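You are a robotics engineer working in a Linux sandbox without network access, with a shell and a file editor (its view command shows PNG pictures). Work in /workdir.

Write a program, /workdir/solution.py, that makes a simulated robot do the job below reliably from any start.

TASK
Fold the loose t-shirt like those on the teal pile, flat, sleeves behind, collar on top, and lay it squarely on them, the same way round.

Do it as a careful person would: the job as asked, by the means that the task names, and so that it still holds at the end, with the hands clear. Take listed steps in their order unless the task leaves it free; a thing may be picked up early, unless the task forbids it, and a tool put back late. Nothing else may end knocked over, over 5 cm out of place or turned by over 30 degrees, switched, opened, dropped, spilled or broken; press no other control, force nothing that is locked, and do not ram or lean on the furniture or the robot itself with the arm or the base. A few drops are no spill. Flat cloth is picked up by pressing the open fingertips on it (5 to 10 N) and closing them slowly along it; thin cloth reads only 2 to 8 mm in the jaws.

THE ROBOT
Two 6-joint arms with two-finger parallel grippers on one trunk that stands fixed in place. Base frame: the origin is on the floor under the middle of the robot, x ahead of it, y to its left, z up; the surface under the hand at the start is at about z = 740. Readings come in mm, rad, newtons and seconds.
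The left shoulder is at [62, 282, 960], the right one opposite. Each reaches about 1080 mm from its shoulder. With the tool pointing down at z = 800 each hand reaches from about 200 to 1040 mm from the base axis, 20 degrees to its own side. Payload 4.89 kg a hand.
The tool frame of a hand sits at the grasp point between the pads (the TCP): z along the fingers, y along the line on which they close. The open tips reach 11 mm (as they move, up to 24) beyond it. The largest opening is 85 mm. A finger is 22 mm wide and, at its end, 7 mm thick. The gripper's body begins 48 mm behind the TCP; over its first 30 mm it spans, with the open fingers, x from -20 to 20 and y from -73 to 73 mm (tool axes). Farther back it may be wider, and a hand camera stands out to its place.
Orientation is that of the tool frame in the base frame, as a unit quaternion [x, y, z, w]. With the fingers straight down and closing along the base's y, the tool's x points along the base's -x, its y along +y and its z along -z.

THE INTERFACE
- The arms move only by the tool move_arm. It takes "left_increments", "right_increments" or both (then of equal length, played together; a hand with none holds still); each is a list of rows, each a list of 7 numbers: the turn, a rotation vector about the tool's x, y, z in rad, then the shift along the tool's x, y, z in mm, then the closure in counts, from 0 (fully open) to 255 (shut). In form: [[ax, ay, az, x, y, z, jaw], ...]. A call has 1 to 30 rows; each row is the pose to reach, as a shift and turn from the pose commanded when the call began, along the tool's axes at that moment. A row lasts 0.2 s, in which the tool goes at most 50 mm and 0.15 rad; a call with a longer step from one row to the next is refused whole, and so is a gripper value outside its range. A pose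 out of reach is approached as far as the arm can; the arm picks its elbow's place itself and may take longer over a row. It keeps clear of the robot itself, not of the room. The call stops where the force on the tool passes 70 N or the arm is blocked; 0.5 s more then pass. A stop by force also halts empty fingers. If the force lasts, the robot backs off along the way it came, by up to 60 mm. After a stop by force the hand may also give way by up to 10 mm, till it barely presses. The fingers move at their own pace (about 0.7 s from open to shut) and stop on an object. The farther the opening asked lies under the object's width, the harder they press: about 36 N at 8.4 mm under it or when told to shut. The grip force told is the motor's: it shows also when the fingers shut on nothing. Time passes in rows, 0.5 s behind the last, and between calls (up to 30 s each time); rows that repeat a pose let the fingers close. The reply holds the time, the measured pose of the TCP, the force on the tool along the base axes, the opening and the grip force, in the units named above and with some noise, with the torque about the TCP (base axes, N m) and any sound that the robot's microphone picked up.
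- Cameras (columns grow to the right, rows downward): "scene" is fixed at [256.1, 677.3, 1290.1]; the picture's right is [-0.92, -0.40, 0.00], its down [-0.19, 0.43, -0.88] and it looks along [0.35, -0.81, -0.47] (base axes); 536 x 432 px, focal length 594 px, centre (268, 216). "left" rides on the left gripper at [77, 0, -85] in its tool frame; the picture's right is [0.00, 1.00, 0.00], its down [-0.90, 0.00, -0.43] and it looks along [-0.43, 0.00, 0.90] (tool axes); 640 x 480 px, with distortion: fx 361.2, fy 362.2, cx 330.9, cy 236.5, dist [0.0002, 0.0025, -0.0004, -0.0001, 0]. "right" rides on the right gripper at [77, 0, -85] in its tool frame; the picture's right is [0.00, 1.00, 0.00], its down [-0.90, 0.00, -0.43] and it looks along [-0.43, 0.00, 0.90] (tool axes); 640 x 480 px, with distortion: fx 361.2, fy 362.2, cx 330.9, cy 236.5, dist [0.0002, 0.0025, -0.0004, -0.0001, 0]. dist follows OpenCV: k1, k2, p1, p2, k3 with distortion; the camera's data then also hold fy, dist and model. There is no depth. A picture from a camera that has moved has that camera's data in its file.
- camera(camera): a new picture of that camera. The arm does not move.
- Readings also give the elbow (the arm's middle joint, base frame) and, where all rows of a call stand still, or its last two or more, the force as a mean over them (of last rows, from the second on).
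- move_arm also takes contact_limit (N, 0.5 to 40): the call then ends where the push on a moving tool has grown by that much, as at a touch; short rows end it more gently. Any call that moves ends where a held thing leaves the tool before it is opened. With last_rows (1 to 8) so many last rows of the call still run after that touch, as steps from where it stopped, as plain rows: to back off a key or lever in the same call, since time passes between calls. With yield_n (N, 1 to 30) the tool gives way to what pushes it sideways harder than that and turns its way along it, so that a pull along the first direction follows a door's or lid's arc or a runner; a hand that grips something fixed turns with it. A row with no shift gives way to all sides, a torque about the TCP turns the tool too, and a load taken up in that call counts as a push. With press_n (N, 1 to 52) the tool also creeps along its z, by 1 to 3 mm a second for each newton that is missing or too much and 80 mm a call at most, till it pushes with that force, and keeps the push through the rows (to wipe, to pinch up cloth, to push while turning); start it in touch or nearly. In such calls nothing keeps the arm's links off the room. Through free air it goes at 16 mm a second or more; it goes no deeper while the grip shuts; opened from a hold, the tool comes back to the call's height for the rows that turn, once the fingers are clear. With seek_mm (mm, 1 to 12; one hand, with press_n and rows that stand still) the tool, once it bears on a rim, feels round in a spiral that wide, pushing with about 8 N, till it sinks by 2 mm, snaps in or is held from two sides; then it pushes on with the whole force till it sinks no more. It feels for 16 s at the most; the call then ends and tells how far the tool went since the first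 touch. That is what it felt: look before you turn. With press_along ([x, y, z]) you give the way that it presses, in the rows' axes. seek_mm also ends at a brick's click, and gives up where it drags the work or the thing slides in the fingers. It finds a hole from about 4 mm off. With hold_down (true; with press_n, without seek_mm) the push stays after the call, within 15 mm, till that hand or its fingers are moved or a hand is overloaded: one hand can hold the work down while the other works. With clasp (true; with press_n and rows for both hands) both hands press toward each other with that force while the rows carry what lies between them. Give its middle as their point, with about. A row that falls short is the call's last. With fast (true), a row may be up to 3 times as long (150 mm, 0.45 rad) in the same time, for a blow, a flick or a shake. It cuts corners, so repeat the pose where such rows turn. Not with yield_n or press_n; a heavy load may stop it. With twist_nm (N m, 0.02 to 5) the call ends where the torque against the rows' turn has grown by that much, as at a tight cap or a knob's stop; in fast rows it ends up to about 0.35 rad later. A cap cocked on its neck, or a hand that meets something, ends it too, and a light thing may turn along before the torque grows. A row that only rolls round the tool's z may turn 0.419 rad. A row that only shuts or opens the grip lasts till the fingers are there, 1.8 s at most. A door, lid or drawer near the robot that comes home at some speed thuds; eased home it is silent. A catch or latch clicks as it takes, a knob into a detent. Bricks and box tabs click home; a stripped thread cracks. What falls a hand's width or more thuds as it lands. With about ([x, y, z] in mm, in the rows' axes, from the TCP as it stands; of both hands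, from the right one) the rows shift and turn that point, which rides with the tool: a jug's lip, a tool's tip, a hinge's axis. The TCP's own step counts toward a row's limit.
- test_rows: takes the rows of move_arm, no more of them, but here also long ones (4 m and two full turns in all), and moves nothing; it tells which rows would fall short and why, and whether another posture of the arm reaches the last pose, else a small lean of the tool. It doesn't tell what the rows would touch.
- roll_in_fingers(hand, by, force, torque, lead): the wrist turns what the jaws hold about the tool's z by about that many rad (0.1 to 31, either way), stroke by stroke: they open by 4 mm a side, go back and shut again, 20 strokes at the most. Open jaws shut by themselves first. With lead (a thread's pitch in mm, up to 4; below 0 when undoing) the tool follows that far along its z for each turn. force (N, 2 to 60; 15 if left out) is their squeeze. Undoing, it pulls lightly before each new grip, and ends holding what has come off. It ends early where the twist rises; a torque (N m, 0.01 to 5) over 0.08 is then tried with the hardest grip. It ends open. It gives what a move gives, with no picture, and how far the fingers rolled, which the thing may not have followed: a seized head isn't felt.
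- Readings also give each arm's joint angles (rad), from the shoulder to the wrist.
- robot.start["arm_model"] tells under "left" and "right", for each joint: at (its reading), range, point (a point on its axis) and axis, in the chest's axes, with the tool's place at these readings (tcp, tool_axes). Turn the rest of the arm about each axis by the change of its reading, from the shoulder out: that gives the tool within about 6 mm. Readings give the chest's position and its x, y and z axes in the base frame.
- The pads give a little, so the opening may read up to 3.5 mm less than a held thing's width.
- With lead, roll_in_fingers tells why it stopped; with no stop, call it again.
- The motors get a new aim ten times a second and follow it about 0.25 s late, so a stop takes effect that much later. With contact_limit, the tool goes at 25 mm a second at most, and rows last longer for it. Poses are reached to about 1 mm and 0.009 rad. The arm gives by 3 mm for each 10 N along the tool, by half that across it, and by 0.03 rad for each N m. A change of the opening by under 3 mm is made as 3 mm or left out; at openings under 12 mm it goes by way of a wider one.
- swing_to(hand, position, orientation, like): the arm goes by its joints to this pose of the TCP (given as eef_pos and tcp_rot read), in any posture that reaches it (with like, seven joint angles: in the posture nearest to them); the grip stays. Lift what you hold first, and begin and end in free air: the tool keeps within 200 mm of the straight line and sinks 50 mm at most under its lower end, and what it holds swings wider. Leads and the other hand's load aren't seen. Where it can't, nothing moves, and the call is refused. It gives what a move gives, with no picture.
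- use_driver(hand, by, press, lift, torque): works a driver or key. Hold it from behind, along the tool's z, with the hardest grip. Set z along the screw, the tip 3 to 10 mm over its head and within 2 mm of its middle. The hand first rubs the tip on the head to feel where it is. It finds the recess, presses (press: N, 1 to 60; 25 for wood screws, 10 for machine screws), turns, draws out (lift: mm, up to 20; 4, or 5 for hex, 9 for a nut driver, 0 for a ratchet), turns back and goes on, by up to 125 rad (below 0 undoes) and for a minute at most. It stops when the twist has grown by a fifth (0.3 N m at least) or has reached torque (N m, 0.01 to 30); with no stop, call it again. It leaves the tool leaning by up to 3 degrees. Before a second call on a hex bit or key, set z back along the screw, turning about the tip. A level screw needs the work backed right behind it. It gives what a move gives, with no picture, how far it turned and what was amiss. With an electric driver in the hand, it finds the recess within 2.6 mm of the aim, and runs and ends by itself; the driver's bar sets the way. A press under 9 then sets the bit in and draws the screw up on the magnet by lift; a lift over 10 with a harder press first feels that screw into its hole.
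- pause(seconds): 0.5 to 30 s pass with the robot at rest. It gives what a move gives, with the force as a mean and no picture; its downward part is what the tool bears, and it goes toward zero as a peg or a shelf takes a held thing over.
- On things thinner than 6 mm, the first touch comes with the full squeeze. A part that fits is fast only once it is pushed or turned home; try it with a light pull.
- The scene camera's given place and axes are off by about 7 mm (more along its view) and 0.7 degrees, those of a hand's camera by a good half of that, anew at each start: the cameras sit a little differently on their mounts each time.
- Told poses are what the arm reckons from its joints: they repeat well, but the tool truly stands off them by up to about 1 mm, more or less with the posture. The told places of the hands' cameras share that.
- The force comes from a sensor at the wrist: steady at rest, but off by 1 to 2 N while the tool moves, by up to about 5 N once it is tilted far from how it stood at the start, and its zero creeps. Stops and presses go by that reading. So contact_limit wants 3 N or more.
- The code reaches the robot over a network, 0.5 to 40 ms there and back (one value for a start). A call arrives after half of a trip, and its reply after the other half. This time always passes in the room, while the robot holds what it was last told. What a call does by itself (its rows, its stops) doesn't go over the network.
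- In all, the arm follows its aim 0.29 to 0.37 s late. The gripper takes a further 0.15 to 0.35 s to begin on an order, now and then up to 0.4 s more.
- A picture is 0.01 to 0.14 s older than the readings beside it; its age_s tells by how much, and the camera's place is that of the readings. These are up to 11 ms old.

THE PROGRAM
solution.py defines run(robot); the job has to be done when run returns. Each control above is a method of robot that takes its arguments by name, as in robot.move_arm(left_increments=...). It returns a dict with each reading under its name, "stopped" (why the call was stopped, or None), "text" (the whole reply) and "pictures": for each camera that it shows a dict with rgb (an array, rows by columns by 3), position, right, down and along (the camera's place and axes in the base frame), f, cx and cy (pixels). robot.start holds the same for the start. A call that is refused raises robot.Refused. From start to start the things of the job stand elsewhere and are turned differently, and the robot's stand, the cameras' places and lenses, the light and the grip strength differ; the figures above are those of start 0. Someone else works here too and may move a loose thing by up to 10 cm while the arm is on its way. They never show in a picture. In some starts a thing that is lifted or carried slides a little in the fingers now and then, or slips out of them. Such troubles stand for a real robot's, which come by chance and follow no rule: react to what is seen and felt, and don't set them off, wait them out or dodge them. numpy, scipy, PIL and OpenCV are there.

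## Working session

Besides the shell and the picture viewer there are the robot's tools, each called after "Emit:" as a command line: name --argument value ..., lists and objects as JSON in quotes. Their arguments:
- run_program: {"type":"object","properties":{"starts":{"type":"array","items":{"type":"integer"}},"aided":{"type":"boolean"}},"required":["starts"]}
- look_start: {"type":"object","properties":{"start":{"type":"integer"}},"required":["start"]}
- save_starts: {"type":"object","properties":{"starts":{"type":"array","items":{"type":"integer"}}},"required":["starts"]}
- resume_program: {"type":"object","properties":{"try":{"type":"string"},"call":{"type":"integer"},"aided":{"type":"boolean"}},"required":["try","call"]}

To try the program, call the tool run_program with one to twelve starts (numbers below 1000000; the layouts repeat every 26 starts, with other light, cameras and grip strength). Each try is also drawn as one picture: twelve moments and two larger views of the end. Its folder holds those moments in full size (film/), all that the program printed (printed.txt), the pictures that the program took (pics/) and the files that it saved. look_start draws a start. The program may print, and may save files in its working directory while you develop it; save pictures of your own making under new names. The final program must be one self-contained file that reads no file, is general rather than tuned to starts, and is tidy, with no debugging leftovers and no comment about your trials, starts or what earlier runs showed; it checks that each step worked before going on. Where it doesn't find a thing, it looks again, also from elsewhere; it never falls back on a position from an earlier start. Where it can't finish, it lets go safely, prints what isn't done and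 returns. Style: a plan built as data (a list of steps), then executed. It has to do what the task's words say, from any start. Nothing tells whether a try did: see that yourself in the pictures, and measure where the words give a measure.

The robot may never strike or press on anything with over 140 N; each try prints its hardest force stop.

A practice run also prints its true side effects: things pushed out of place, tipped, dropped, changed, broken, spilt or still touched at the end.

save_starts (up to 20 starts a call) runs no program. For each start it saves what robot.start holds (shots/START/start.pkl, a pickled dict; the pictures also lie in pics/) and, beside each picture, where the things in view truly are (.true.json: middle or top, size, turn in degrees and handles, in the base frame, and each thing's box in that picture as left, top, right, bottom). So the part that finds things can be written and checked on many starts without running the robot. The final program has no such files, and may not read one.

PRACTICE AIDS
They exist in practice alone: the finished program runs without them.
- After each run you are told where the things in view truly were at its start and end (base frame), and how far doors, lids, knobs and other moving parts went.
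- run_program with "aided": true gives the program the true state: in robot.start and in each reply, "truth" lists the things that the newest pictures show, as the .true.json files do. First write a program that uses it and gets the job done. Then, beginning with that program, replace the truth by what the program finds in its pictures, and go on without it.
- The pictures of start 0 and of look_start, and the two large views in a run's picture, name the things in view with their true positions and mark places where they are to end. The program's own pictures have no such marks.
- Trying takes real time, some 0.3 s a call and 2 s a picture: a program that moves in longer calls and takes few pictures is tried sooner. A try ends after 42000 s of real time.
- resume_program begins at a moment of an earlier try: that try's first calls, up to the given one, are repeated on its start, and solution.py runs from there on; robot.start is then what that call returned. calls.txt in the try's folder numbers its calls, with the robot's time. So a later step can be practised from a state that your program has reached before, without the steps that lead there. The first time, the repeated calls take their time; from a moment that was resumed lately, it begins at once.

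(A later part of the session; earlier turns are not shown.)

```bash
cd /workdir && cat solution.py
```

```text
"""Fold the loose t-shirt and lay it on the teal pile.

The shirt lies on its front. Both hands fold its sides in and then its collar end onto the
hem. They take the packet by its crease, draw it a quarter turn round on the table, change
ends, and carry it hanging to the pile, where they lay it down collar end first.
Lengths are in mm, angles in degrees and forces in N.
"""
from collections import namedtuple
from itertools import product

import cv2
import numpy as np
from scipy.optimize import least_squares
from scipy.spatial.transform import Rotation

TABLE, OPEN = 740.0, 85.0
SIDE = {"left": 1, "right": -1}
UP = np.array([0.0, 0.0, 1.0])


class Unfinished(Exception):
    """The job can't go on."""


class NotSeen(Unfinished):
    """The pictures don't show what was looked for."""


class OutOfReach(Unfinished):
    """The arms can't make a move."""


# ---------------------------------------------------------------- geometry

def unit(angle):
    return np.array([np.cos(np.radians(angle)), np.sin(np.radians(angle))])


def bearing(vector):
    return np.degrees(np.arctan2(vector[1], vector[0]))


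def wrap(angle):
    return (angle + 180) % 360 - 180


class Frame:
    """Axes on the table: u runs along the heading, v to its left, heights from the table."""

    def __init__(self, origin, yaw):
        self.origin, self.yaw = np.array(origin[:2], float), float(yaw)
        self.axes = np.array([unit(yaw), unit(yaw + 90)])

    def base(self, uv):
        return self.origin + np.asarray(uv, float) @ self.axes

    def local(self, xy):
        return (np.asarray(xy, float)[..., :2] - self.origin) @ self.axes.T

    def __call__(self, u, v, height=0.0):
        return np.append(self.base((u, v)), TABLE + height)

    def direction(self, uv):
        return np.append(np.asarray(uv, float) @ self.axes, 0.0)


def tip_reach(opening):
    """How far the fingertips stand beyond the tool's point."""
    return 24 - 13 * (opening / OPEN) ** 2


def centroid(polygon):
    moments = cv2.moments(np.float32(polygon))
    return np.array([moments["m10"], moments["m01"]]) / moments["m00"]


def polygon_distance(points, polygon):
    """Distance of each point from a counter-clockwise polygon's edge, negative inside."""
    edges = np.roll(polygon, -1, 0) - polygon
    offsets = points[:, None] - polygon
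    along = np.clip((offsets * edges).sum(-1) / (edges ** 2).sum(-1), 0, 1)
    gaps = np.linalg.norm(offsets - along[..., None] * edges, axis=-1)
    across = edges[:, 1] * offsets[..., 0] - edges[:, 0] * offsets[..., 1]
    above = offsets[..., 1] < 0
    crossings = (above != np.roll(above, -1, 1)) & (across * edges[:, 1] < 0)
    return gaps.min(1) * np.where(crossings.sum(1) % 2, -1, 1)


# ---------------------------------------------------------------- seeing

# Rough left half of a t-shirt's outline, u from the hem; the fit adapts it to the shirt seen.
HEM, ARMPIT, CUFF_LOW, CUFF_TIP, SHOULDER, COLLAR, NECK_SIDE, NECK = range(8)
PATTERN = np.array([[0, 182], [295, 182], [280, 220], [384, 285],
                    [456, 160], [498, 52], [488, 32], [484, 0]], float)
FREE = np.ones(PATTERN.shape, bool)
FREE[HEM, 0] = FREE[NECK, 1] = FREE[NECK_SIDE, 1] = False
MOUNT_DOUBT = np.array([0.005, 0.005, 0.005, 3.0, 3.0, 4.0])    # rad and mm, camera axes


class View:
    """A hand camera's picture, sorted into cloth, bare table and the rest."""

    def __init__(self, hand, picture, reading, mounts):
        self.hand, self.mounts = hand, mounts
        self.told_place = np.array(picture["position"], float)
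        self.told_axes = Rotation.from_matrix(
            np.array([picture["right"], picture["down"], picture["along"]], float).T)
        self.lens = np.array([[picture["f"], 0, picture["cx"]],
                              [0, picture.get("fy", picture["f"]), picture["cy"]], [0, 0, 1.0]])
        self.dist = np.array(picture.get("dist", np.zeros(5)), float)
        rgb = cv2.GaussianBlur(np.asarray(picture["rgb"], np.float32), (0, 0), 0.9)
        red, green, blue = np.moveaxis(rgb, -1, 0)
        total = rgb.sum(-1) + 25
        teal = ((green - red) / total > 0.07) & ((blue - green) / total < 0.09)
        self.cloth = cv2.morphologyEx(teal.astype(np.uint8), cv2.MORPH_OPEN, np.ones((3, 3)))
        self.red = red
        cloth_green = np.median(green[teal]) if teal.sum() > 500 else 90
        self.bare = (~teal & (red > 0.85 * cloth_green)).astype(np.uint8)
        for side in (1, -1):
            cv2.fillConvexPoly(self.bare, self._finger(reading, side), 0)
        self.rays = self._rays(self._outline())

    def _finger(self, reading, side, margin=7):
        """The part of the picture in which a finger's light pad could pass for the table."""
        opening = reading[self.hand + "_gripper_width"]
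        inner, tip = opening / 2 - margin, tip_reach(opening) + margin
        corners = [(x, side * y, z) for x in (-11 - margin, 11 + margin) for y, z in (
            (inner, tip), (inner + 7 + 2 * margin, tip), (inner, -48), (73 + margin, -48))]
        corners = Rotation.from_quat(reading[self.hand + "_tcp_rot"]).apply(corners)
        pixels = self.told_axes.inv().apply(
            corners + reading[self.hand + "_eef_pos"] - self.told_place) @ self.lens.T
        return cv2.convexHull(np.int32(pixels[:, :2] / pixels[:, 2:]))

    def _outline(self):
        """Pixels where cloth borders on bare table."""
        contours, _ = cv2.findContours(cv2.dilate(self.cloth, np.ones((3, 3))),
                                       cv2.RETR_EXTERNAL, cv2.CHAIN_APPROX_NONE)
        found = [c[::4, 0] for c in contours if len(c) > 120]
        pixels = np.vstack(found) if found else np.zeros((0, 2), int)
        by_table = cv2.dilate(self.bare, np.ones((9, 9)))
        other = cv2.erode(1 - (self.cloth | self.bare), np.ones((7, 7)))
        good = by_table & (1 - cv2.dilate(other, np.ones((15, 15))))
        good[:4] = good[-4:] = good[:, :4] = good[:, -4:] = 0
        return pixels[good[pixels[:, 1], pixels[:, 0]] > 0]

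    def _rays(self, pixels):
        if not len(pixels):
            return np.zeros((0, 3))
        flat = cv2.undistortPoints(pixels.reshape(-1, 1, 2).astype(float), self.lens, self.dist)
        return np.c_[flat[:, 0], np.ones(len(pixels))]

    def pose(self, mount=None):
        mount = self.mounts[self.hand] if mount is None else mount
        axes = self.told_axes * Rotation.from_rotvec(mount[:3])
        return self.told_place + self.told_axes.apply(mount[3:]), axes.as_matrix()

    def edge(self, height, mount=None, rays=None):
        """Where the cloth's outline lies, taken to be at this height."""
        place, axes = self.pose(mount)
        rays = (self.rays if rays is None else rays) @ axes.T
        reach = (TABLE + height - place[2]) / np.minimum(rays[:, 2], -0.05)
        return place[:2] + rays[:, :2] * reach[:, None]

    def sample(self, image, xy, height):
        """The image's values at these places; 0 where they are out of sight."""
        place, axes = self.pose()
        seen = (xy - place[:2]) @ axes[:2] + (TABLE + height - place[2]) * axes[2]
        x, y = (np.clip(seen[..., i] / np.maximum(seen[..., 2], 1), -1.3, 1.3) for i in (0, 1))
        k1, k2, p1, p2, k3 = self.dist
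        r = x * x + y * y
        radial = 1 + r * (k1 + r * (k2 + r * k3))
        x, y = (x * radial + 2 * p1 * x * y + p2 * (r + 2 * x * x),
                y * radial + 2 * p2 * x * y + p1 * (r + 2 * y * y))
        return cv2.remap(image, np.float32(self.lens[0, 0] * x + self.lens[0, 2]),
                         np.float32(self.lens[1, 1] * y + self.lens[1, 2]), cv2.INTER_NEAREST)

    def votes(self, xy, height):
        """+1 where it shows cloth, -1 where it shows the table, else 0."""
        return self.sample(np.float32(self.cloth) - self.bare, xy, height)


def grid(frame, u_range, v_range, step):
    uv = np.stack(np.meshgrid(np.arange(*u_range, step), np.arange(*v_range, step),
                              indexing="ij"), -1).astype(float)
    return uv, frame.base(uv)


def outline(half):
    """The whole counter-clockwise outline that belongs to a left half."""
    return np.vstack([half[:-1] * [1, -1], half[::-1]])


def locate_shirt(views):
    """The frame in which the pattern covers most cloth and least table, and how well it fits."""
    step, radius = 8, 45
    _, xy = grid(Frame((0, 0), 0), (-100, 1400), (-1000, 1000), step)
    votes = np.sign(sum(view.votes(xy, 2) for view in views))
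    middle = np.array([PATTERN[NECK, 0] / 2, 0])
    best = (-1, None)
    for yaw in range(-180, 180, 5):
        corners = Frame((0, 0), yaw).base(outline(PATTERN) - middle) / step + radius
        stamp = np.zeros((2 * radius + 1,) * 2, np.float32)
        cv2.fillPoly(stamp, [np.int32(np.round(corners[:, ::-1] * 8))], 1, shift=3)
        area = stamp.sum()
        stamp = 2 * stamp - cv2.dilate(stamp, np.ones((7, 7)))
        _, score, _, (col, row) = cv2.minMaxLoc(cv2.matchTemplate(votes, stamp, cv2.TM_CCORR))
        if score / area > best[0]:
            centre = Frame(xy[row + radius, col + radius], yaw)
            best = (score / area, Frame(centre.base(-middle), yaw))
    return best[1], best[0]


def fit_shirt(views, frame, mounts):
    """Fit the shirt's place, its shape and both cameras' mounts to the outlines in all views."""
    def unpack(x):
        half = PATTERN.copy()
        half[FREE] += 3 * x[15:]
        return (Frame(frame.origin + 30 * x[:2], frame.yaw + 5 * x[2]), half,
                {"left": x[3:9] * MOUNT_DOUBT, "right": x[9:15] * MOUNT_DOUBT})

    def misses(x, rays):
        at, half, mount = unpack(x)
        points = np.vstack([v.edge(2, mount[v.hand], r) for v, r in zip(views, rays)])
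        return polygon_distance(at.local(points), outline(half))

    x = np.zeros(15 + FREE.sum())
    for gate, count in ((30, 15), (9, len(x)), (4, len(x))):
        at, half, mount = unpack(x)
        rays = []
        for view in views:
            gap = polygon_distance(at.local(view.edge(2, mount[view.hand])), outline(half))
            near = view.rays[abs(gap) < gate]
            rays.append(near[::1 + len(near) // 100])
        x[:count] = least_squares(
            lambda y: np.r_[np.arcsinh(misses(np.r_[y, x[count:]], rays) / gate * 3) * gate / 6, y],
            x[:count], max_nfev=5).x
    at, half, mount = unpack(x)
    mounts.update(mount)
    return at, half, float(np.sqrt(np.mean(misses(x, rays) ** 2)))


def refit(points, polygon, frame):
    """The frame moved so that the polygon, given in it, lies on the points near it."""
    x = np.zeros(3)

    def moved(y):
        return Frame(frame.origin + 10 * y[:2], frame.yaw + 2 * y[2])

    for gate in (40, 12, 4):
        near = points[abs(polygon_distance(moved(x).local(points), polygon)) < gate]
        x = least_squares(lambda y: np.r_[np.arcsinh(
            polygon_distance(moved(y).local(near), polygon) / gate * 3) * gate / 6, y / 3],
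            x, max_nfev=6).x
    return moved(x)


class Patch:
    """The largest piece of cloth that the views show round a frame's origin."""

    STEP = 1.5

    def __init__(self, views, frame, height, radius=340, leave_out=None):
        _, xy = grid(frame, (-radius, radius), (-radius, radius), self.STEP)
        votes = np.array([view.votes(xy, height) for view in views])
        mask = np.uint8((votes > 0).any(0) & ~(votes < 0).any(0))
        if leave_out is not None:
            corners = [np.int32((frame.local(leave_out)[:, ::-1] + radius) / self.STEP)]
            cv2.polylines(cv2.fillPoly(mask, corners, 0), corners, True, 0, int(40 / self.STEP))
        mask = cv2.morphologyEx(mask, cv2.MORPH_OPEN, np.ones((3, 3)))
        contours, _ = cv2.findContours(mask, cv2.RETR_EXTERNAL, cv2.CHAIN_APPROX_NONE)
        contour = max(contours, key=cv2.contourArea, default=None)
        if contour is None or cv2.contourArea(contour) * self.STEP ** 2 < 100 ** 2:
            raise NotSeen("there is no cloth in sight")
        inside = cv2.fillPoly(np.zeros_like(mask), [contour], 1) > 0
        self.points, self.bright = xy[inside], xy[inside & (votes < 0).any(0)]
        corners = cv2.approxPolyDP(contour, 1.0, True)[:, 0]
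        self.polygon = xy[corners[:, 1], corners[:, 0]]

    def print_place(self):
        """The middle of the bright print on the chest."""
        if len(self.bright) < 50:
            raise NotSeen("the chest print is not in sight")
        return self.bright.mean(0)

    def span(self, frame, axis, at, width=4.0):
        """Lowest and highest coordinate along an axis, where the other coordinate is `at`."""
        points = frame.local(self.points)
        line = points[abs(points[:, 1 - axis] - at) < width / 2, axis]
        if not len(line):
            raise NotSeen("the cloth's edge is not in sight")
        return np.array([line.min() - self.STEP / 2, line.max() + self.STEP / 2])

    def squared(self, near_yaw):
        """The frame in its middle and along its sides, its length and its width."""
        yaw = cv2.minAreaRect(np.float32(self.polygon))[2]
        frame = Frame(self.points.mean(0), near_yaw + (yaw - near_yaw + 45) % 90 - 45)
        length, width = np.ptp(frame.local(self.points), axis=0)
        stations = np.linspace(-0.36, 0.36, 9) * length
        sides = np.array([self.span(frame, 1, u) for u in stations])
        slope, offset = np.polyfit(stations, sides.mean(1), 1)
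        frame = Frame(frame.base((0, offset)), frame.yaw + np.degrees(np.arctan(slope)))
        ends = np.array([self.span(frame, 0, v) for v in np.linspace(-0.35, 0.35, 15) * width])
        low, high = np.percentile(ends[:, 0], 25), np.percentile(ends[:, 1], 75)
        return (Frame(frame.base(((low + high) / 2, 0)), frame.yaw), high - low,
                float(np.median(np.ptp(sides, axis=1))))


def mismatch(views, polygon, place, height, slack=8):
    """The share of the cloth's rim round a place that no longer lies along the polygon."""
    xy = grid(Frame(place, 0), (-100, 100), (-100, 100), 4)[1]
    gaps = polygon_distance(xy.reshape(-1, 2), polygon).reshape(xy.shape[:2])
    votes = np.sign(sum(view.votes(xy, height) for view in views))
    seen = (abs(gaps) > slack) & (abs(gaps) < slack + 12) & (votes != 0)
    return np.mean(votes[seen] * gaps[seen] > 0) if seen.sum() > 10 else 0.0


def top_height(views, frame):
    """The height at which two views of a pile's top agree best."""
    _, xy = grid(frame, (-90, 90), (-75, 75), 1.5)
    heights = np.arange(5, 160, 2.0)
    scores = [np.corrcoef(*(view.sample(view.red, xy, h).ravel() for view in views))[0, 1]
              for h in heights]
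    return float(heights[np.nanargmax(scores)])


# ---------------------------------------------------------------- moving

Pose = namedtuple("Pose", "place turn opening")
DOWN = Rotation.from_quat([0, 1, 0, 0])
ROW_SHIFT, ROW_TURN = 48.0, 0.147
WRIST_MIDDLE = {"left": -60, "right": 60}      # heading round which a wrist has room to turn


def downward(yaw, lean=(0, 0, 0)):
< truncated lines 335-651 >
...irst):
                return
            try:
                frame = Patch(first, Frame(spot, 0), 30, leave_out=self.seen).squared(0)[0]
                views = self.look_at_pile(frame.origin, 70) + self.look_at_pile(frame.origin, -70)
                height = top_height(views, frame) + 7
                patch = Patch(views, frame, height - 17, 200, self.seen)
                # The chest print lies on the half away from the collar.
                frame, length, width = patch.squared(bearing(frame.origin - patch.print_place()))
            except NotSeen:
                continue
            if 150 < width < length < 330:
                self.pile = Pile(frame, length, width, height, patch.polygon)
                return
        raise NotSeen("the teal pile was not found")

    # ---- taking and carrying cloth

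    def pinch(self, pinches, thickness, press):
        """Press the open tips on the cloth and shut them; False if it has moved or is missed."""
        arms, frame = self.arms, self.frame
        poses = {hand: pinch_pose(frame, pinch, thickness) for hand, pinch in pinches.items()}
        held = {hand: frame(*held_point(pinch)) for hand, pinch in pinches.items()}
        if not arms.travel({hand: raised(pose, 60) for hand, pose in poses.items()}):
            return False
        views = self.views(pinches)
        if any(mismatch(views, self.seen, place, thickness) > 0.2 for place in held.values()):
            return False
        arms.glide({hand: [pose] for hand, pose in poses.items()}, step=32)
        for _ in range(3):
            arms.follow({hand: [arms.aim[hand]] * 3 for hand in poses}, press)
            if all(arms.push(hand) > press / 2 for hand in poses):
                break
        shut = {hand: Pose(np.append(tips_at(held[hand], pose.turn, 0).place[:2],
                                     arms.aim[hand].place[2]), pose.turn, 0)
                for hand, pose in poses.items()}
        arms.follow({hand: [between(arms.aim[hand], shut[hand], min(i / 5, 1))
                            for i in range(1, 7)] for hand in poses}, press)
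        self.trail = {hand: [raised(arms.aim[hand], 4)] for hand in poses}
        if all(arms.opening(hand) >= HOLDS for hand in poses):
            return True
        self.put_back()
        return False

    def carry(self, paths, least=EMPTY):
        """Take the cloth through the poses. If a hand loses it, put it back and return False."""
        arms = self.arms
        for _ in range(3):
            arrived = arms.glide(paths)
            done = 1 + min(np.argmin([np.linalg.norm(pose.place - arms.place(hand))
                                      for pose in path]) for hand, path in paths.items())
            for hand, path in paths.items():
                self.trail[hand] += path[:done]
            if any(arms.opening(hand) < least for hand in paths):
                break
            if arrived:
                return True
            paths = {hand: path[done:] or path[-1:] for hand, path in paths.items()}
        self.put_back()
        return False

    def put_back(self):
        """Go back the way that the cloth came, and let it go there."""
        self.arms.glide({hand: poses[::-1] for hand, poses in self.trail.items()})
        self.arms.let_go(self.trail)

    # ---- folding

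    def fold(self, choices, thickness, press):
        """Fold by the first choice in reach; False if it has to be planned anew."""
        arms = self.arms
        for pinches, moves in choices:
            trial = {}
            for hand, (arc, out) in moves.items():
                pose = pinch_pose(self.frame, pinches[hand], thickness)
                trial[hand] = arms.way_to(hand, raised(pose, 60)) + [pose] + arc + out
            if arms.can_follow(trial):
                break
        else:
            raise OutOfReach("a fold is out of reach")
        if not (self.pinch(pinches, thickness, press)
                and self.carry({hand: arc[:3] for hand, (arc, _) in moves.items()}, HOLDS)
                and self.carry({hand: arc[3:] for hand, (arc, _) in moves.items()})):
            return False
        arms.glide({hand: [arms.aim[hand]._replace(opening=out[0].opening)]
                    for hand, (_, out) in moves.items()})
        arms.glide({hand: out for hand, (_, out) in moves.items()}, step=25)
        return True

    def side_choices(self, side, extra):
        """Ways to fold one side in by its cuff and its hem, the best first."""
        half, line = self.half, self.pile.width / 2 + 2
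        along = half[CUFF_TIP] - half[CUFF_LOW]
        outward = bearing(along) + 90
        at_cuff = Pinch((half[CUFF_LOW] + CUFF_AT * along) * [1, side], side * outward,
                        CUFF_JAWS[0] + 2 * extra, CUFF_JAWS[1] + extra, side * (outward - 90))
        own, other = ("left", "right")[::side]
        for lean, hands, up in product(LEAN * np.array([1, 0.6, 0]), ((own, other), (other, own)),
                                       (22, 36, 50)):
            at_hem = Pinch((up, side * half[HEM, 1]), side * 90, HEM_JAWS[0] + 2 * extra,
                           HEM_JAWS[1] + extra, 180)
            pinches, moves = dict(zip(hands, (at_cuff, at_hem))), {}
            for hand, slack, stroke in zip(hands, (CUFF_SLACK, HEM_SLACK),
                                           (CUFF_STROKE[side], HEM_STROKE[side])):
                u, v = held_point(pinches[hand])
                moves[hand] = fold_arc(
                    self.frame, pinches[hand], (u, side * (2 * line + slack) - v), (0, -side), lean,
                    SIDE_ARCH, rows=12, stroke=stroke,
                    twist=1.6 * (side * 90 - pinches[hand].outward))
            yield pinches, moves

    def fold_side(self, side):
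        """Fold a side with its sleeve onto the back, to the pile's width."""
        for attempt in range(TRIES):
            folded = self.fold(self.side_choices(side, 2 * attempt), thickness=3, press=6)
            self.look_at_length(not folded)
            if (side * self.frame.local(self.seen)[:, 1]).max() < self.pile.width / 2 + ASTRAY:
                return
        raise Unfinished("a side is not folded in")

    def half_choices(self, extra):
        """Ways to fold the collar end onto the hem by the shoulders, the best first."""
        frame = self.frame
        hem, collar = self.patch.span(frame, 0, 0)[0], frame.local(self.seen)[:, 0].max()
        pinches = {hand: Pinch((self.patch.span(frame, 0, side * SHOULDER_AT)[1],
                                side * SHOULDER_AT), 0, SHOULDER_JAWS[0] + extra,
                               SHOULDER_JAWS[1] + 2 * extra, -90 * side, dip=SHOULDER_DIP)
                   for hand, side in SIDE.items()}
        for share, pull in product((1, 0.6, 0), (0, 35, 70, 105, 140)):
            moves = {}
            for hand, pinch in pinches.items():
                u, v = held_point(pinch)
                moves[hand] = fold_arc(frame, pinch, (hem + collar - u + COLLAR_SLACK, v), (-1, 0),
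                                       share * LEAN, HALF_ARCH, rows=18, stroke=SHOULDER_STROKE,
                                       pull=pull)
            yield pinches, moves

    def draw_nearer(self, by=60):
        """Pull the strip toward the robot by the middle of its hem."""
        hand = "left" if self.frame.origin[1] > 0 else "right"
        pinch = Pinch((self.patch.span(self.frame, 0, 0)[0], 0), 180, *HEM_JAWS, -90 * SIDE[hand])
        start = pinch_pose(self.frame, pinch, 3)
        way = [tips_at(self.frame(held_point(pinch)[0] - back, 0, 10), start.turn, 0)
               for back in np.linspace(0, by, 4)]
        if not self.arms.can_follow({hand: self.arms.way_to(hand, start) + way}):
            raise OutOfReach("the collar end is out of reach")
        if self.pinch({hand: pinch}, thickness=3, press=6) and self.carry({hand: way}, HOLDS):
            self.arms.let_go([hand])

    def fold_half(self):
        """Fold the collar end onto the hem, which turns the chest up."""
        for attempt in range(TRIES):
            self.frame, length, _ = self.patch.squared(self.frame.yaw)
            if length < self.half[NECK, 0] - ASTRAY:
                break
            try:
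                if self.fold(self.half_choices(2 * attempt), thickness=8, press=8):
                    return self.look_at_packet(self.frame.base((-length / 4, 0)), self.frame.yaw)
            except OutOfReach:
                self.draw_nearer()
            self.look_at_shirt(self.frame, 5)
        raise Unfinished("the shirt is not folded in half")

    # ---- moving the packet

    def crease_pinches(self, holders, extra):
        """Pinches that scoop up the crease near both its ends, and the frame of the held line."""
        edge = np.mean([self.patch.span(self.frame, 0, side * SPREAD)[1] for side in (1, -1)])
        pinches = {hand: Pinch((edge, side * SPREAD), 0, CREASE_JAWS[0] + extra, CREASE_JAWS[1],
                               -90 * side, tilt=UPRIGHT[1]) for hand, side in holders.items()}
        return pinches, Frame(self.frame.base((held_point(pinches["left"])[0], 0)), self.frame.yaw)

    def can_carry(self, holders, pinches, rows, laid=True):
        """Whether the arms reach the crease, these rows and, once it is laid, their way out."""
        some = rows[:-12:len(rows) // 13 + 1] + rows[-12:]
        paths = line_paths(holders, some + (way_out(rows[-1]) if laid else []), AJAR)
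        return self.arms.can_follow({hand: self.arms.way_to(hand, pinch_pose(
            self.frame, pinches[hand], 12)) + paths[hand] for hand in holders})

    def take_crease(self, pinches, all_layers):
        """Pinch the crease and lift it a little; False if the jaws hold too little."""
        return self.pinch(pinches, thickness=12, press=7) and self.carry(
            {hand: [raised(self.arms.aim[hand], by) for by in (12, 25)] for hand in pinches},
            HOLDS_ALL if all_layers else HOLDS)

    def leave_crease(self, holders, row):
        """Open the hands while they go on along the heading, so that the crease rolls out."""
        paths = line_paths(holders, way_out(row), AJAR)
        self.arms.glide({hand: path[:1] for hand, path in paths.items()}, step=8)
        self.arms.glide({hand: path[1:] for hand, path in paths.items()}, step=25)

    def plan_turn(self, pinches, start):
        """The first quarter turn that keeps off the pile and leaves the next hold in reach."""
        ways = (1, -1) if self.frame.origin[1] < 50 else (-1, 1)
        for stride, way, angle in product((10, 7, 4.5), ways, (102, 94, 110)):
            rows = turn_rows(start, way * angle, stride)
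            swept = np.vstack([Frame(row, row[3]).base(
                [(u, v) for u in (-220, 75) for v in (-115, 0, 115)]) for row in rows])
            again = line_paths(CHANGED, [np.r_[rows[-1][:3], way * (angle - 6), UPRIGHT]])
            if (polygon_distance(swept, self.pile.polygon).min() > 20
                    and self.can_carry(FACING, pinches, rows)
                    and self.arms.can_follow({hand: self.arms.way_to(hand, pose)
                                              for hand, (pose,) in again.items()})):
                return rows
        raise OutOfReach("the folded shirt can't be turned")

    def turn_packet(self):
        """Draw the packet a quarter turn round, so that the hands can change ends."""
        for attempt in range(TRIES):
            pinches, start = self.crease_pinches(FACING, 4 * attempt)
            rows = self.plan_turn(pinches, start)
            if self.take_crease(pinches, attempt < 1) and self.carry(line_paths(FACING, rows)):
                self.leave_crease(FACING, rows[-1])
                end = Frame(rows[-1], rows[-1][3])
                return self.look_at_packet(end.base((-90, 0)), end.yaw)
            self.look_at_packet(self.frame.origin, self.frame.yaw)
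        raise Unfinished("the folded shirt can't be held")

    def plan_stack(self, pinches, start):
        """The way onto the pile, with the first stances in reach at its far and its near end."""
        pile, length = self.pile.frame, self.patch.squared(self.frame.yaw)[1]
        end = Frame(pile.base((SPRING - length / 2, 0)),
                    start.yaw + wrap(pile.yaw + 180 - start.yaw))
        for far in FAR_STANCES:
            lift, swing, _ = stack_rows(start, end, self.pile.height, far, UPRIGHT)
            if not self.can_carry(CHANGED, pinches, lift + swing, laid=False):
                continue
            for (lean, *tilts), spare in NEAR_CHOICES:
                lays = [stack_rows(start, end, self.pile.height, far, (lean + less, *tilts))[2]
                        for less in (spare, 0)]
                if all(self.can_carry(CHANGED, pinches, lift + swing + lay) for lay in lays):
                    return lift, swing, lays[-1]
        raise OutOfReach("the pile is out of reach")

    def stack(self):
        """Carry the packet the rest of the way round and lay it on the pile."""
        for attempt in range(TRIES):
            self.find_pile()
            pinches, start = self.crease_pinches(CHANGED, 4 * attempt)
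            lift, swing, lay = self.plan_stack(pinches, start)
            if self.take_crease(pinches, attempt < 2) and all(
                    self.carry(line_paths(CHANGED, rows)) for rows in (lift, swing, lay)):
                self.leave_crease(CHANGED, lay[-1])
                self.arms.glide(line_paths(CHANGED, lay[6:3:-1], AJAR))
                return
            self.look_at_packet(self.frame.origin, self.frame.yaw)
        raise Unfinished("the folded shirt can't be held")

    def inspect(self):
        """With the hands clear, see that the shirt lies chest up within the pile's edges."""
        pile = self.pile
        self.arms.travel({"left": Pose(np.array([500.0, 150, TABLE + 280]), downward(-90), OPEN)})
        patch = Patch(self.look_at_pile(pile.frame.origin), pile.frame, pile.height + 15, 200)
        over = abs(pile.frame.local(patch.polygon)).max(0) - [pile.length / 2, pile.width / 2]
        u, v = pile.frame.local(patch.print_place())
        if u > 0 or max(*over, abs(v)) > ASKEW:
            raise Unfinished("the shirt does not lie squarely on the pile")


PLAN = [
    ("find the shirt", Job.find_shirt, ()),
    ("find the pile", Job.find_pile, ()),
    ("fold the left side in", Job.fold_side, (1,)),
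    ("fold the right side in", Job.fold_side, (-1,)),
    ("fold the collar end onto the hem", Job.fold_half, ()),
    ("turn the folded shirt", Job.turn_packet, ()),
    ("lay the shirt on the pile", Job.stack, ()),
    ("check that it lies squarely", Job.inspect, ()),
]


def run(robot):
    job = Job(robot)
    for number, (_, step, arguments) in enumerate(PLAN):
        try:
            step(job, *arguments)
        except (Unfinished, robot.Refused) as trouble:
            job.arms.let_go(SIDE)
            print(f"Stopped: {trouble}. Not done: " + "; ".join(s[0] for s in PLAN[number:]))
            return
```

Emit:
run_program --starts '[1569,1570,1571,1572,1573,1574,1575,1576,1577,1578,1579,1585]'

```text
start 1569: the program ran to its end; ended at 131 s after 96 calls; force stops 0; side effects: none; picture: runs/033_start1569/film.png
truly, at the start (base frame, mm): teal t-shirt middle [623.0, 97.0, 742.0], its own corners (two of the hem, then the upper outer ends) [[332.0, -31.0, 742.0], [404.0, 327.0, 742.0], [801.0, 341.0, 743.0], [694.0, -197.0, 743.0]], the middle of its top edge [842.0, 53.0, 742.0], 100% lying open; folded teal t-shirt middle [579.0, -391.0, 771.0], turned -85.0 degrees; folded teal t-shirt middle [591.0, -382.0, 750.0], turned -87.0 degrees
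truly, at the end (base frame, mm): teal t-shirt middle [572.0, -392.0, 793.0], its own corners (two of the hem, then the upper outer ends) [[691.0, -342.0, 797.0], [694.0, -421.0, 791.0], [598.0, -334.0, 801.0], [621.0, -436.0, 792.0]], the middle of its top edge [684.0, -382.0, 788.0], 27% lying open; folded teal t-shirt middle [579.0, -391.0, 771.0], turned -85.0 degrees; folded teal t-shirt middle [591.0, -382.0, 750.0], turned -87.0 degrees

start 1570: the program ran to its end; ended at 131 s after 108 calls; force stops 0; side effects: none; picture: runs/033_start1570/film.png
truly, at the start (base frame, mm): teal t-shirt middle [482.0, -89.0, 742.0], its own corners (two of the hem, then the upper outer ends) [[219.0, -267.0, 742.0], [226.0, 98.0, 742.0], [614.0, 183.0, 743.0], [604.0, -366.0, 743.0]], the middle of its top edge [706.0, -93.0, 742.0], 100% lying open; folded teal t-shirt middle [404.0, -559.0, 771.0], turned -92.0 degrees; folded teal t-shirt middle [413.0, -557.0, 750.0], turned -94.0 degrees
truly, at the end (base frame, mm): teal t-shirt middle [390.0, -559.0, 793.0], its own corners (two of the hem, then the upper outer ends) [[521.0, -546.0, 795.0], [506.0, -600.0, 796.0], [406.0, -494.0, 797.0], [420.0, -602.0, 795.0]], the middle of its top edge [498.0, -552.0, 794.0], 28% lying open

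start 1571: the program ran to its end; ended at 129 s after 95 calls; force stops 0; side effects: none; picture: runs/033_start1571/film.png
truly, at the start (base frame, mm): teal t-shirt middle [568.0, 101.0, 742.0], its own corners (two of the hem, then the upper outer ends) [[314.0, -89.0, 742.0], [303.0, 275.0, 742.0], [686.0, 380.0, 743.0], [703.0, -169.0, 743.0]], the middle of its top edge [792.0, 108.0, 742.0], 100% lying open; folded teal t-shirt middle [568.0, -345.0, 771.0], turned -87.0 degrees; folded teal t-shirt middle [578.0, -339.0, 750.0], turned -90.0 degrees
truly, at the end (base frame, mm): teal t-shirt middle [559.0, -345.0, 793.0], its own corners (two of the hem, then the upper outer ends) [[652.0, -295.0, 801.0], [682.0, -380.0, 792.0], [591.0, -290.0, 798.0], [592.0, -395.0, 792.0]], the middle of its top edge [683.0, -346.0, 788.0], 27% lying open; folded teal t-shirt middle [568.0, -345.0, 771.0], turned -87.0 degrees; folded teal t-shirt middle [578.0, -339.0, 750.0], turned -90.0 degrees

start 1572: the program ran to its end; ended at 134 s after 97 calls; force stops 0; side effects: none; picture: runs/033_start1572/film.png
truly, at the start (base frame, mm): teal t-shirt middle [595.0, 33.0, 742.0], its own corners (two of the hem, then the upper outer ends) [[336.0, -150.0, 742.0], [335.0, 214.0, 742.0], [721.0, 308.0, 743.0], [723.0, -241.0, 743.0]], the middle of its top edge [819.0, 34.0, 742.0], 100% lying open; folded teal t-shirt middle [534.0, -489.0, 771.0], turned -60.0 degrees; folded teal t-shirt middle [539.0, -480.0, 750.0], turned -62.0 degrees; square tray middle [771.0, 705.0, 751.0], turned -90.0 degrees
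truly, at the end (base frame, mm): teal t-shirt middle [521.0, -498.0, 792.0], its own corners (two of the hem, then the upper outer ends) [[600.0, -400.0, 793.0], [654.0, -496.0, 796.0], [530.0, -432.0, 800.0], [565.0, -518.0, 787.0]], the middle of its top edge [619.0, -433.0, 791.0], 28% lying open; folded teal t-shirt middle [534.0, -489.0, 771.0], turned -60.0 degrees; folded teal t-shirt middle [539.0, -480.0, 750.0], turned -62.0 degrees

start 1573: the program ran to its end; ended at 128 s after 98 calls; force stops 0; side effects: none; picture: runs/033_start1573/film.png
truly, at the start (base frame, mm): teal t-shirt middle [531.0, 143.0, 742.0], its own corners (two of the hem, then the upper outer ends) [[280.0, -51.0, 742.0], [263.0, 314.0, 742.0], [645.0, 423.0, 743.0], [670.0, -125.0, 743.0]], the middle of its top edge [755.0, 154.0, 742.0], 100% lying open; folded teal t-shirt middle [365.0, -282.0, 771.0], turned -98.0 degrees; folded teal t-shirt middle [374.0, -286.0, 750.0], turned -100.0 degrees
truly, at the end (base frame, mm): teal t-shirt middle [356.0, -281.0, 792.0], its own corners (two of the hem, then the upper outer ends) [[490.0, -266.0, 794.0], [479.0, -341.0, 799.0], [387.0, -224.0, 796.0], [395.0, -326.0, 795.0]], the middle of its top edge [464.0, -301.0, 791.0], 28% lying open; folded teal t-shirt middle [365.0, -282.0, 771.0], turned -98.0 degrees; folded teal t-shirt middle [374.0, -286.0, 750.0], turned -100.0 degrees

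start 1574: the program ran to its end; ended at 131 s after 94 calls; force stops 0; side effects: none; picture: runs/033_start1574/film.png
truly, at the start (base frame, mm): teal t-shirt middle [517.0, 92.0, 742.0], its own corners (two of the hem, then the upper outer ends) [[241.0, -65.0, 742.0], [276.0, 298.0, 742.0], [670.0, 353.0, 743.0], [617.0, -193.0, 743.0]], the middle of its top edge [740.0, 71.0, 742.0], 100% lying open; folded teal t-shirt middle [476.0, -411.0, 771.0], turned -78.0 degrees; folded teal t-shirt middle [487.0, -398.0, 750.0], turned -81.0 degrees
truly, at the end (base frame, mm): teal t-shirt middle [461.0, -410.0, 793.0], its own corners (two of the hem, then the upper outer ends) [[572.0, -348.0, 792.0], [573.0, -404.0, 795.0], [468.0, -346.0, 796.0], [504.0, -449.0, 792.0]], the middle of its top edge [578.0, -389.0, 795.0], 27% lying open; folded teal t-shirt middle [476.0, -411.0, 771.0], turned -78.0 degrees; folded teal t-shirt middle [487.0, -398.0, 750.0], turned -81.0 degrees

start 1575: the program ran to its end; ended at 131 s after 95 calls; force stops 0; side effects: none; picture: runs/033_start1575/film.png
truly, at the start (base frame, mm): teal t-shirt middle [494.0, 63.0, 742.0], its own corners (two of the hem, then the upper outer ends) [[208.0, -76.0, 742.0], [267.0, 284.0, 742.0], [663.0, 313.0, 743.0], [575.0, -229.0, 743.0]], the middle of its top edge [715.0, 27.0, 742.0], 100% lying open; folded teal t-shirt middle [469.0, -423.0, 771.0], turned -102.0 degrees; folded teal t-shirt middle [479.0, -427.0, 750.0], turned -104.0 degrees
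truly, at the end (base frame, mm): teal t-shirt middle [463.0, -418.0, 793.0], its own corners (two of the hem, then the upper outer ends) [[593.0, -417.0, 793.0], [571.0, -481.0, 796.0], [489.0, -354.0, 796.0], [496.0, -466.0, 796.0]], the middle of its top edge [578.0, -431.0, 792.0], 29% lying open; folded teal t-shirt middle [469.0, -423.0, 771.0], turned -102.0 degrees; folded teal t-shirt middle [479.0, -427.0, 750.0], turned -104.0 degrees

start 1576: the program ran to its end; ended at 132 s after 93 calls; force stops 0; side effects: none; picture: runs/033_start1576/film.png
truly, at the start (base frame, mm): teal t-shirt middle [625.0, 76.0, 742.0], its own corners (two of the hem, then the upper outer ends) [[391.0, -138.0, 742.0], [344.0, 223.0, 742.0], [715.0, 365.0, 743.0], [786.0, -180.0, 743.0]], the middle of its top edge [847.0, 105.0, 742.0], 100% lying open; folded teal t-shirt middle [474.0, -428.0, 771.0], turned -71.0 degrees; folded teal t-shirt middle [483.0, -415.0, 750.0], turned -74.0 degrees
truly, at the end (base frame, mm): teal t-shirt middle [460.0, -429.0, 793.0], its own corners (two of the hem, then the upper outer ends) [[556.0, -350.0, 797.0], [570.0, -432.0, 798.0], [479.0, -369.0, 802.0], [514.0, -457.0, 797.0]], the middle of its top edge [569.0, -379.0, 791.0], 27% lying open; folded teal t-shirt middle [474.0, -428.0, 771.0], turned -71.0 degrees; folded teal t-shirt middle [483.0, -415.0, 750.0], turned -74.0 degrees

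start 1577: the program ran to its end; ended at 132 s after 92 calls; force stops 0; side effects: none; picture: runs/033_start1577/film.png
truly, at the start (base frame, mm): teal t-shirt middle [603.0, 85.0, 742.0], its own corners (two of the hem, then the upper outer ends) [[367.0, -127.0, 742.0], [324.0, 235.0, 742.0], [696.0, 373.0, 743.0], [761.0, -172.0, 743.0]], the middle of its top edge [825.0, 112.0, 742.0], 100% lying open; folded teal t-shirt middle [531.0, -425.0, 771.0], turned -89.0 degrees; folded teal t-shirt middle [539.0, -421.0, 750.0], turned -91.0 degrees
truly, at the end (base frame, mm): teal t-shirt middle [521.0, -422.0, 793.0], its own corners (two of the hem, then the upper outer ends) [[629.0, -377.0, 791.0], [638.0, -445.0, 792.0], [559.0, -377.0, 802.0], [561.0, -466.0, 793.0]], the middle of its top edge [640.0, -422.0, 791.0], 27% lying open; folded teal t-shirt middle [531.0, -425.0, 771.0], turned -89.0 degrees; folded teal t-shirt middle [539.0, -421.0, 750.0], turned -91.0 degrees

start 1578: the program ran to its end; ended at 130 s after 98 calls; force stops 0; side effects: none; picture: runs/033_start1578/film.png
truly, at the start (base frame, mm): teal t-shirt middle [555.0, 44.0, 742.0], its own corners (two of the hem, then the upper outer ends) [[270.0, -96.0, 742.0], [327.0, 264.0, 742.0], [723.0, 295.0, 743.0], [637.0, -247.0, 743.0]], the middle of its top edge [776.0, 9.0, 742.0], 100% lying open; folded teal t-shirt middle [523.0, -460.0, 771.0], turned -110.0 degrees; folded teal t-shirt middle [533.0, -459.0, 750.0], turned -112.0 degrees
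truly, at the end (base frame, mm): teal t-shirt middle [510.0, -459.0, 793.0], its own corners (two of the hem, then the upper outer ends) [[629.0, -448.0, 798.0], [612.0, -533.0, 792.0], [563.0, -427.0, 796.0], [534.0, -515.0, 791.0]], the middle of its top edge [616.0, -508.0, 789.0], 27% lying open; folded teal t-shirt middle [521.0, -459.0, 771.0], turned -109.0 degrees; folded teal t-shirt middle [531.0, -458.0, 750.0], turned -112.0 degrees

start 1579: the program ran to its end; ended at 132 s after 92 calls; force stops 0; side effects: none; picture: runs/033_start1579/film.png
truly, at the start (base frame, mm): teal t-shirt middle [547.0, 79.0, 742.0], its own corners (two of the hem, then the upper outer ends) [[318.0, -141.0, 742.0], [262.0, 220.0, 742.0], [630.0, 370.0, 743.0], [714.0, -172.0, 743.0]], the middle of its top edge [768.0, 114.0, 742.0], 100% lying open; folded teal t-shirt middle [436.0, -426.0, 771.0], turned -92.0 degrees; folded teal t-shirt middle [445.0, -424.0, 750.0], turned -94.0 degrees
truly, at the end (base frame, mm): teal t-shirt middle [430.0, -420.0, 793.0], its own corners (two of the hem, then the upper outer ends) [[553.0, -378.0, 792.0], [527.0, -426.0, 795.0], [463.0, -368.0, 797.0], [479.0, -463.0, 791.0]], the middle of its top edge [546.0, -428.0, 791.0], 27% lying open; folded teal t-shirt middle [436.0, -426.0, 771.0], turned -92.0 degrees; folded teal t-shirt middle [445.0, -424.0, 750.0], turned -94.0 degrees

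start 1585: the program ran to its end; ended at 128 s after 97 calls; force stops 0; side effects: none; picture: runs/033_start1585/film.png
truly, at the start (base frame, mm): teal t-shirt middle [507.0, -13.0, 742.0], its own corners (two of the hem, then the upper outer ends) [[276.0, -232.0, 742.0], [224.0, 129.0, 742.0], [593.0, 276.0, 743.0], [672.0, -267.0, 743.0]], the middle of its top edge [729.0, 19.0, 742.0], 100% lying open; folded teal t-shirt middle [403.0, -457.0, 771.0], turned -90.0 degrees; folded teal t-shirt middle [412.0, -453.0, 750.0], turned -92.0 degrees
truly, at the end (base frame, mm): teal t-shirt middle [388.0, -461.0, 792.0], its own corners (two of the hem, then the upper outer ends) [[513.0, -432.0, 798.0], [510.0, -516.0, 798.0], [419.0, -403.0, 797.0], [424.0, -501.0, 789.0]], the middle of its top edge [498.0, -452.0, 796.0], 28% lying open; folded teal t-shirt middle [403.0, -457.0, 771.0], turned -90.0 degrees; folded teal t-shirt middle [412.0, -453.0, 750.0], turned -92.0 degrees
```

```bash
cd /workdir && cat > dev/ends_033.txt <<'E'
1569 572 -392 684 -382 579 -391 -85
1570 390 -559 498 -552 404 -559 -92
1571 559 -345 683 -346 568 -345 -87
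1572 521 -498 619 -433 534 -489 -60
1573 356 -281 464 -301 365 -282 -98
1574 461 -410 578 -389 476 -411 -78
1575 463 -418 578 -431 469 -423 -102
1576 460 -429 569 -379 474 -428 -71
1577 521 -422 640 -422 531 -425 -89
1578 510 -459 616 -508 521 -459 -109
1579 430 -420 546 -428 436 -426 -92
1585 388 -461 498 -452 403 -457 -90
E
python3 dev/measure.py 033; for d in runs/033_*; do echo "== $d"; cat $d/printed.txt; done; cat dev/measure.py
```

```text
1569 u -122  118 v -104  105  rect 240 x 209 turn  0.0 fill 0.93  true mid [-7. -0.] neck [105.  -0.]
1570 u -123  126 v -117  111  rect 245 x 229 turn -3.5 fill 0.88  true mid [-14.  -0.] neck [94. 10.]
1571 u -122  118 v -110  101  rect 240 x 205 turn -2.2 fill 0.91  true mid [-9.  0.] neck [115.  -7.]
1572 u -127  108 v -118  109  rect 235 x 227 turn  0.0 fill 0.90  true mid [-16.  -1.] neck [102.   6.]
1573 u -123  114 v -100  107  rect 236 x 207 turn -0.4 fill 0.94  true mid [-9. -0.] neck [101.  -5.]
1574 u -126  115 v  -94  114  rect 239 x 205 turn  1.8 fill 0.94  true mid [-14.   4.] neck [104.   0.]
1575 u -121  126 v -111  117  rect 244 x 228 turn  2.2 fill 0.89  true mid [-7.  4.] neck [108.  15.]
1576 u -133  118 v -100  118  rect 244 x 217 turn  4.3 fill 0.91  true mid [-14.   4.] neck [106.  15.]
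1577 u -124  125 v -105  116  rect 245 x 220 turn  1.8 fill 0.91  true mid [-10.   3.] neck [109.   1.]
1578 u -121  120 v -119  100  rect 241 x 218 turn -1.0 fill 0.90  true mid [-10.  -4.] neck [106. -15.]
1579 u -110  123 v  -99  111  rect 232 x 209 turn  1.3 fill 0.92  true mid [-6.  6.] neck [110.   2.]
1585 u -125  117 v -119  100  rect 236 x 220 turn -3.9 fill 0.93  true mid [-15.  -4.] neck [95.  5.]
== runs/033_start1569
== runs/033_start1570
== runs/033_start1571
== runs/033_start1572
== runs/033_start1573
== runs/033_start1574
== runs/033_start1575
== runs/033_start1576
== runs/033_start1577
== runs/033_start1578
== runs/033_start1579
== runs/033_start1585
"""measure.py RUN: outline of the laid shirt in the top pile shirt's true end frame, from the last picture.
Needs dev/ends_RUN.txt: start  shirt_mid_x y  neck_x y  pile_x y yaw"""
import sys,glob,json,cv2,numpy as np
run=sys.argv[1]; g={}; exec(open('/workdir/dev/parts/a_geom.py').read()+open('/workdir/dev/parts/b_see.py').read(),g)
Frame,View,grid=g['Frame'],g['View'],g['grid']; ims=[]
for l in open(f'/workdir/dev/ends_{run}.txt'):
    s,mx,my,nx,ny,px,py,yaw=map(float,l.split()); d=f'/workdir/runs/{run}_start{int(s)}'
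    f=sorted(glob.glob(d+'/pics/*_right.png'))[-1]; p=json.load(open(f[:-4]+'.json')); p['rgb']=cv2.imread(f)[...,::-1]
    View._finger=lambda *a:np.zeros((3,1,2),np.int32); v=View('right',p,None,{'right':np.zeros(6)}); F=Frame((px,py),yaw+90)
    # the camera's mount error is taken from the pile's own first picture
    uv,xy=grid(F,(-170,170),(-160,160),1.0); m=np.uint8(v.votes(xy,55)>0); m=cv2.morphologyEx(m,cv2.MORPH_OPEN,np.ones((3,3)))
    c=max(cv2.findContours(m,cv2.RETR_EXTERNAL,cv2.CHAIN_APPROX_NONE)[0],key=cv2.contourArea); q=uv[c[:,0,1],c[:,0,0]]
    (cu,cv_),(a,b),ang=cv2.minAreaRect(np.float32(q)); ang2=(ang+45)%90-45
    if abs(ang2-ang)%180>45: a,b=b,a
    print(int(s),'u %4d %4d v %4d %4d'%(q[:,0].min(),q[:,0].max(),q[:,1].min(),q[:,1].max()),' rect %d x %d turn %4.1f fill %.2f'%(a,b,ang2,cv2.contourArea(c)/a/b),' true mid',F.local((mx,my)).round(),'neck',F.local((nx,ny)).round())
    im=v.sample(np.ascontiguousarray(p['rgb']),xy,55)[::-1,::-1,::-1]; im=np.clip(im*(150/max(np.percentile(im[...,1],30),60))**.7,0,255).astype(np.uint8).copy()
    cv2.rectangle(im,(160-107,170-122),(160+107,170+122),(0,255,255),1); cv2.rectangle(im,(160-122,170-137),(160+122,170+137),(0,0,255),1); cv2.putText(im,str(int(s)),(3,334),0,.5,(0,0,255),1); ims.append(im)
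while len(ims)%4: ims.append(0*ims[0])
cv2.imwrite('/workdir/dev/t.png',np.vstack([np.hstack(ims[i:i+4]) for i in range(0,len(ims),4)]))
```

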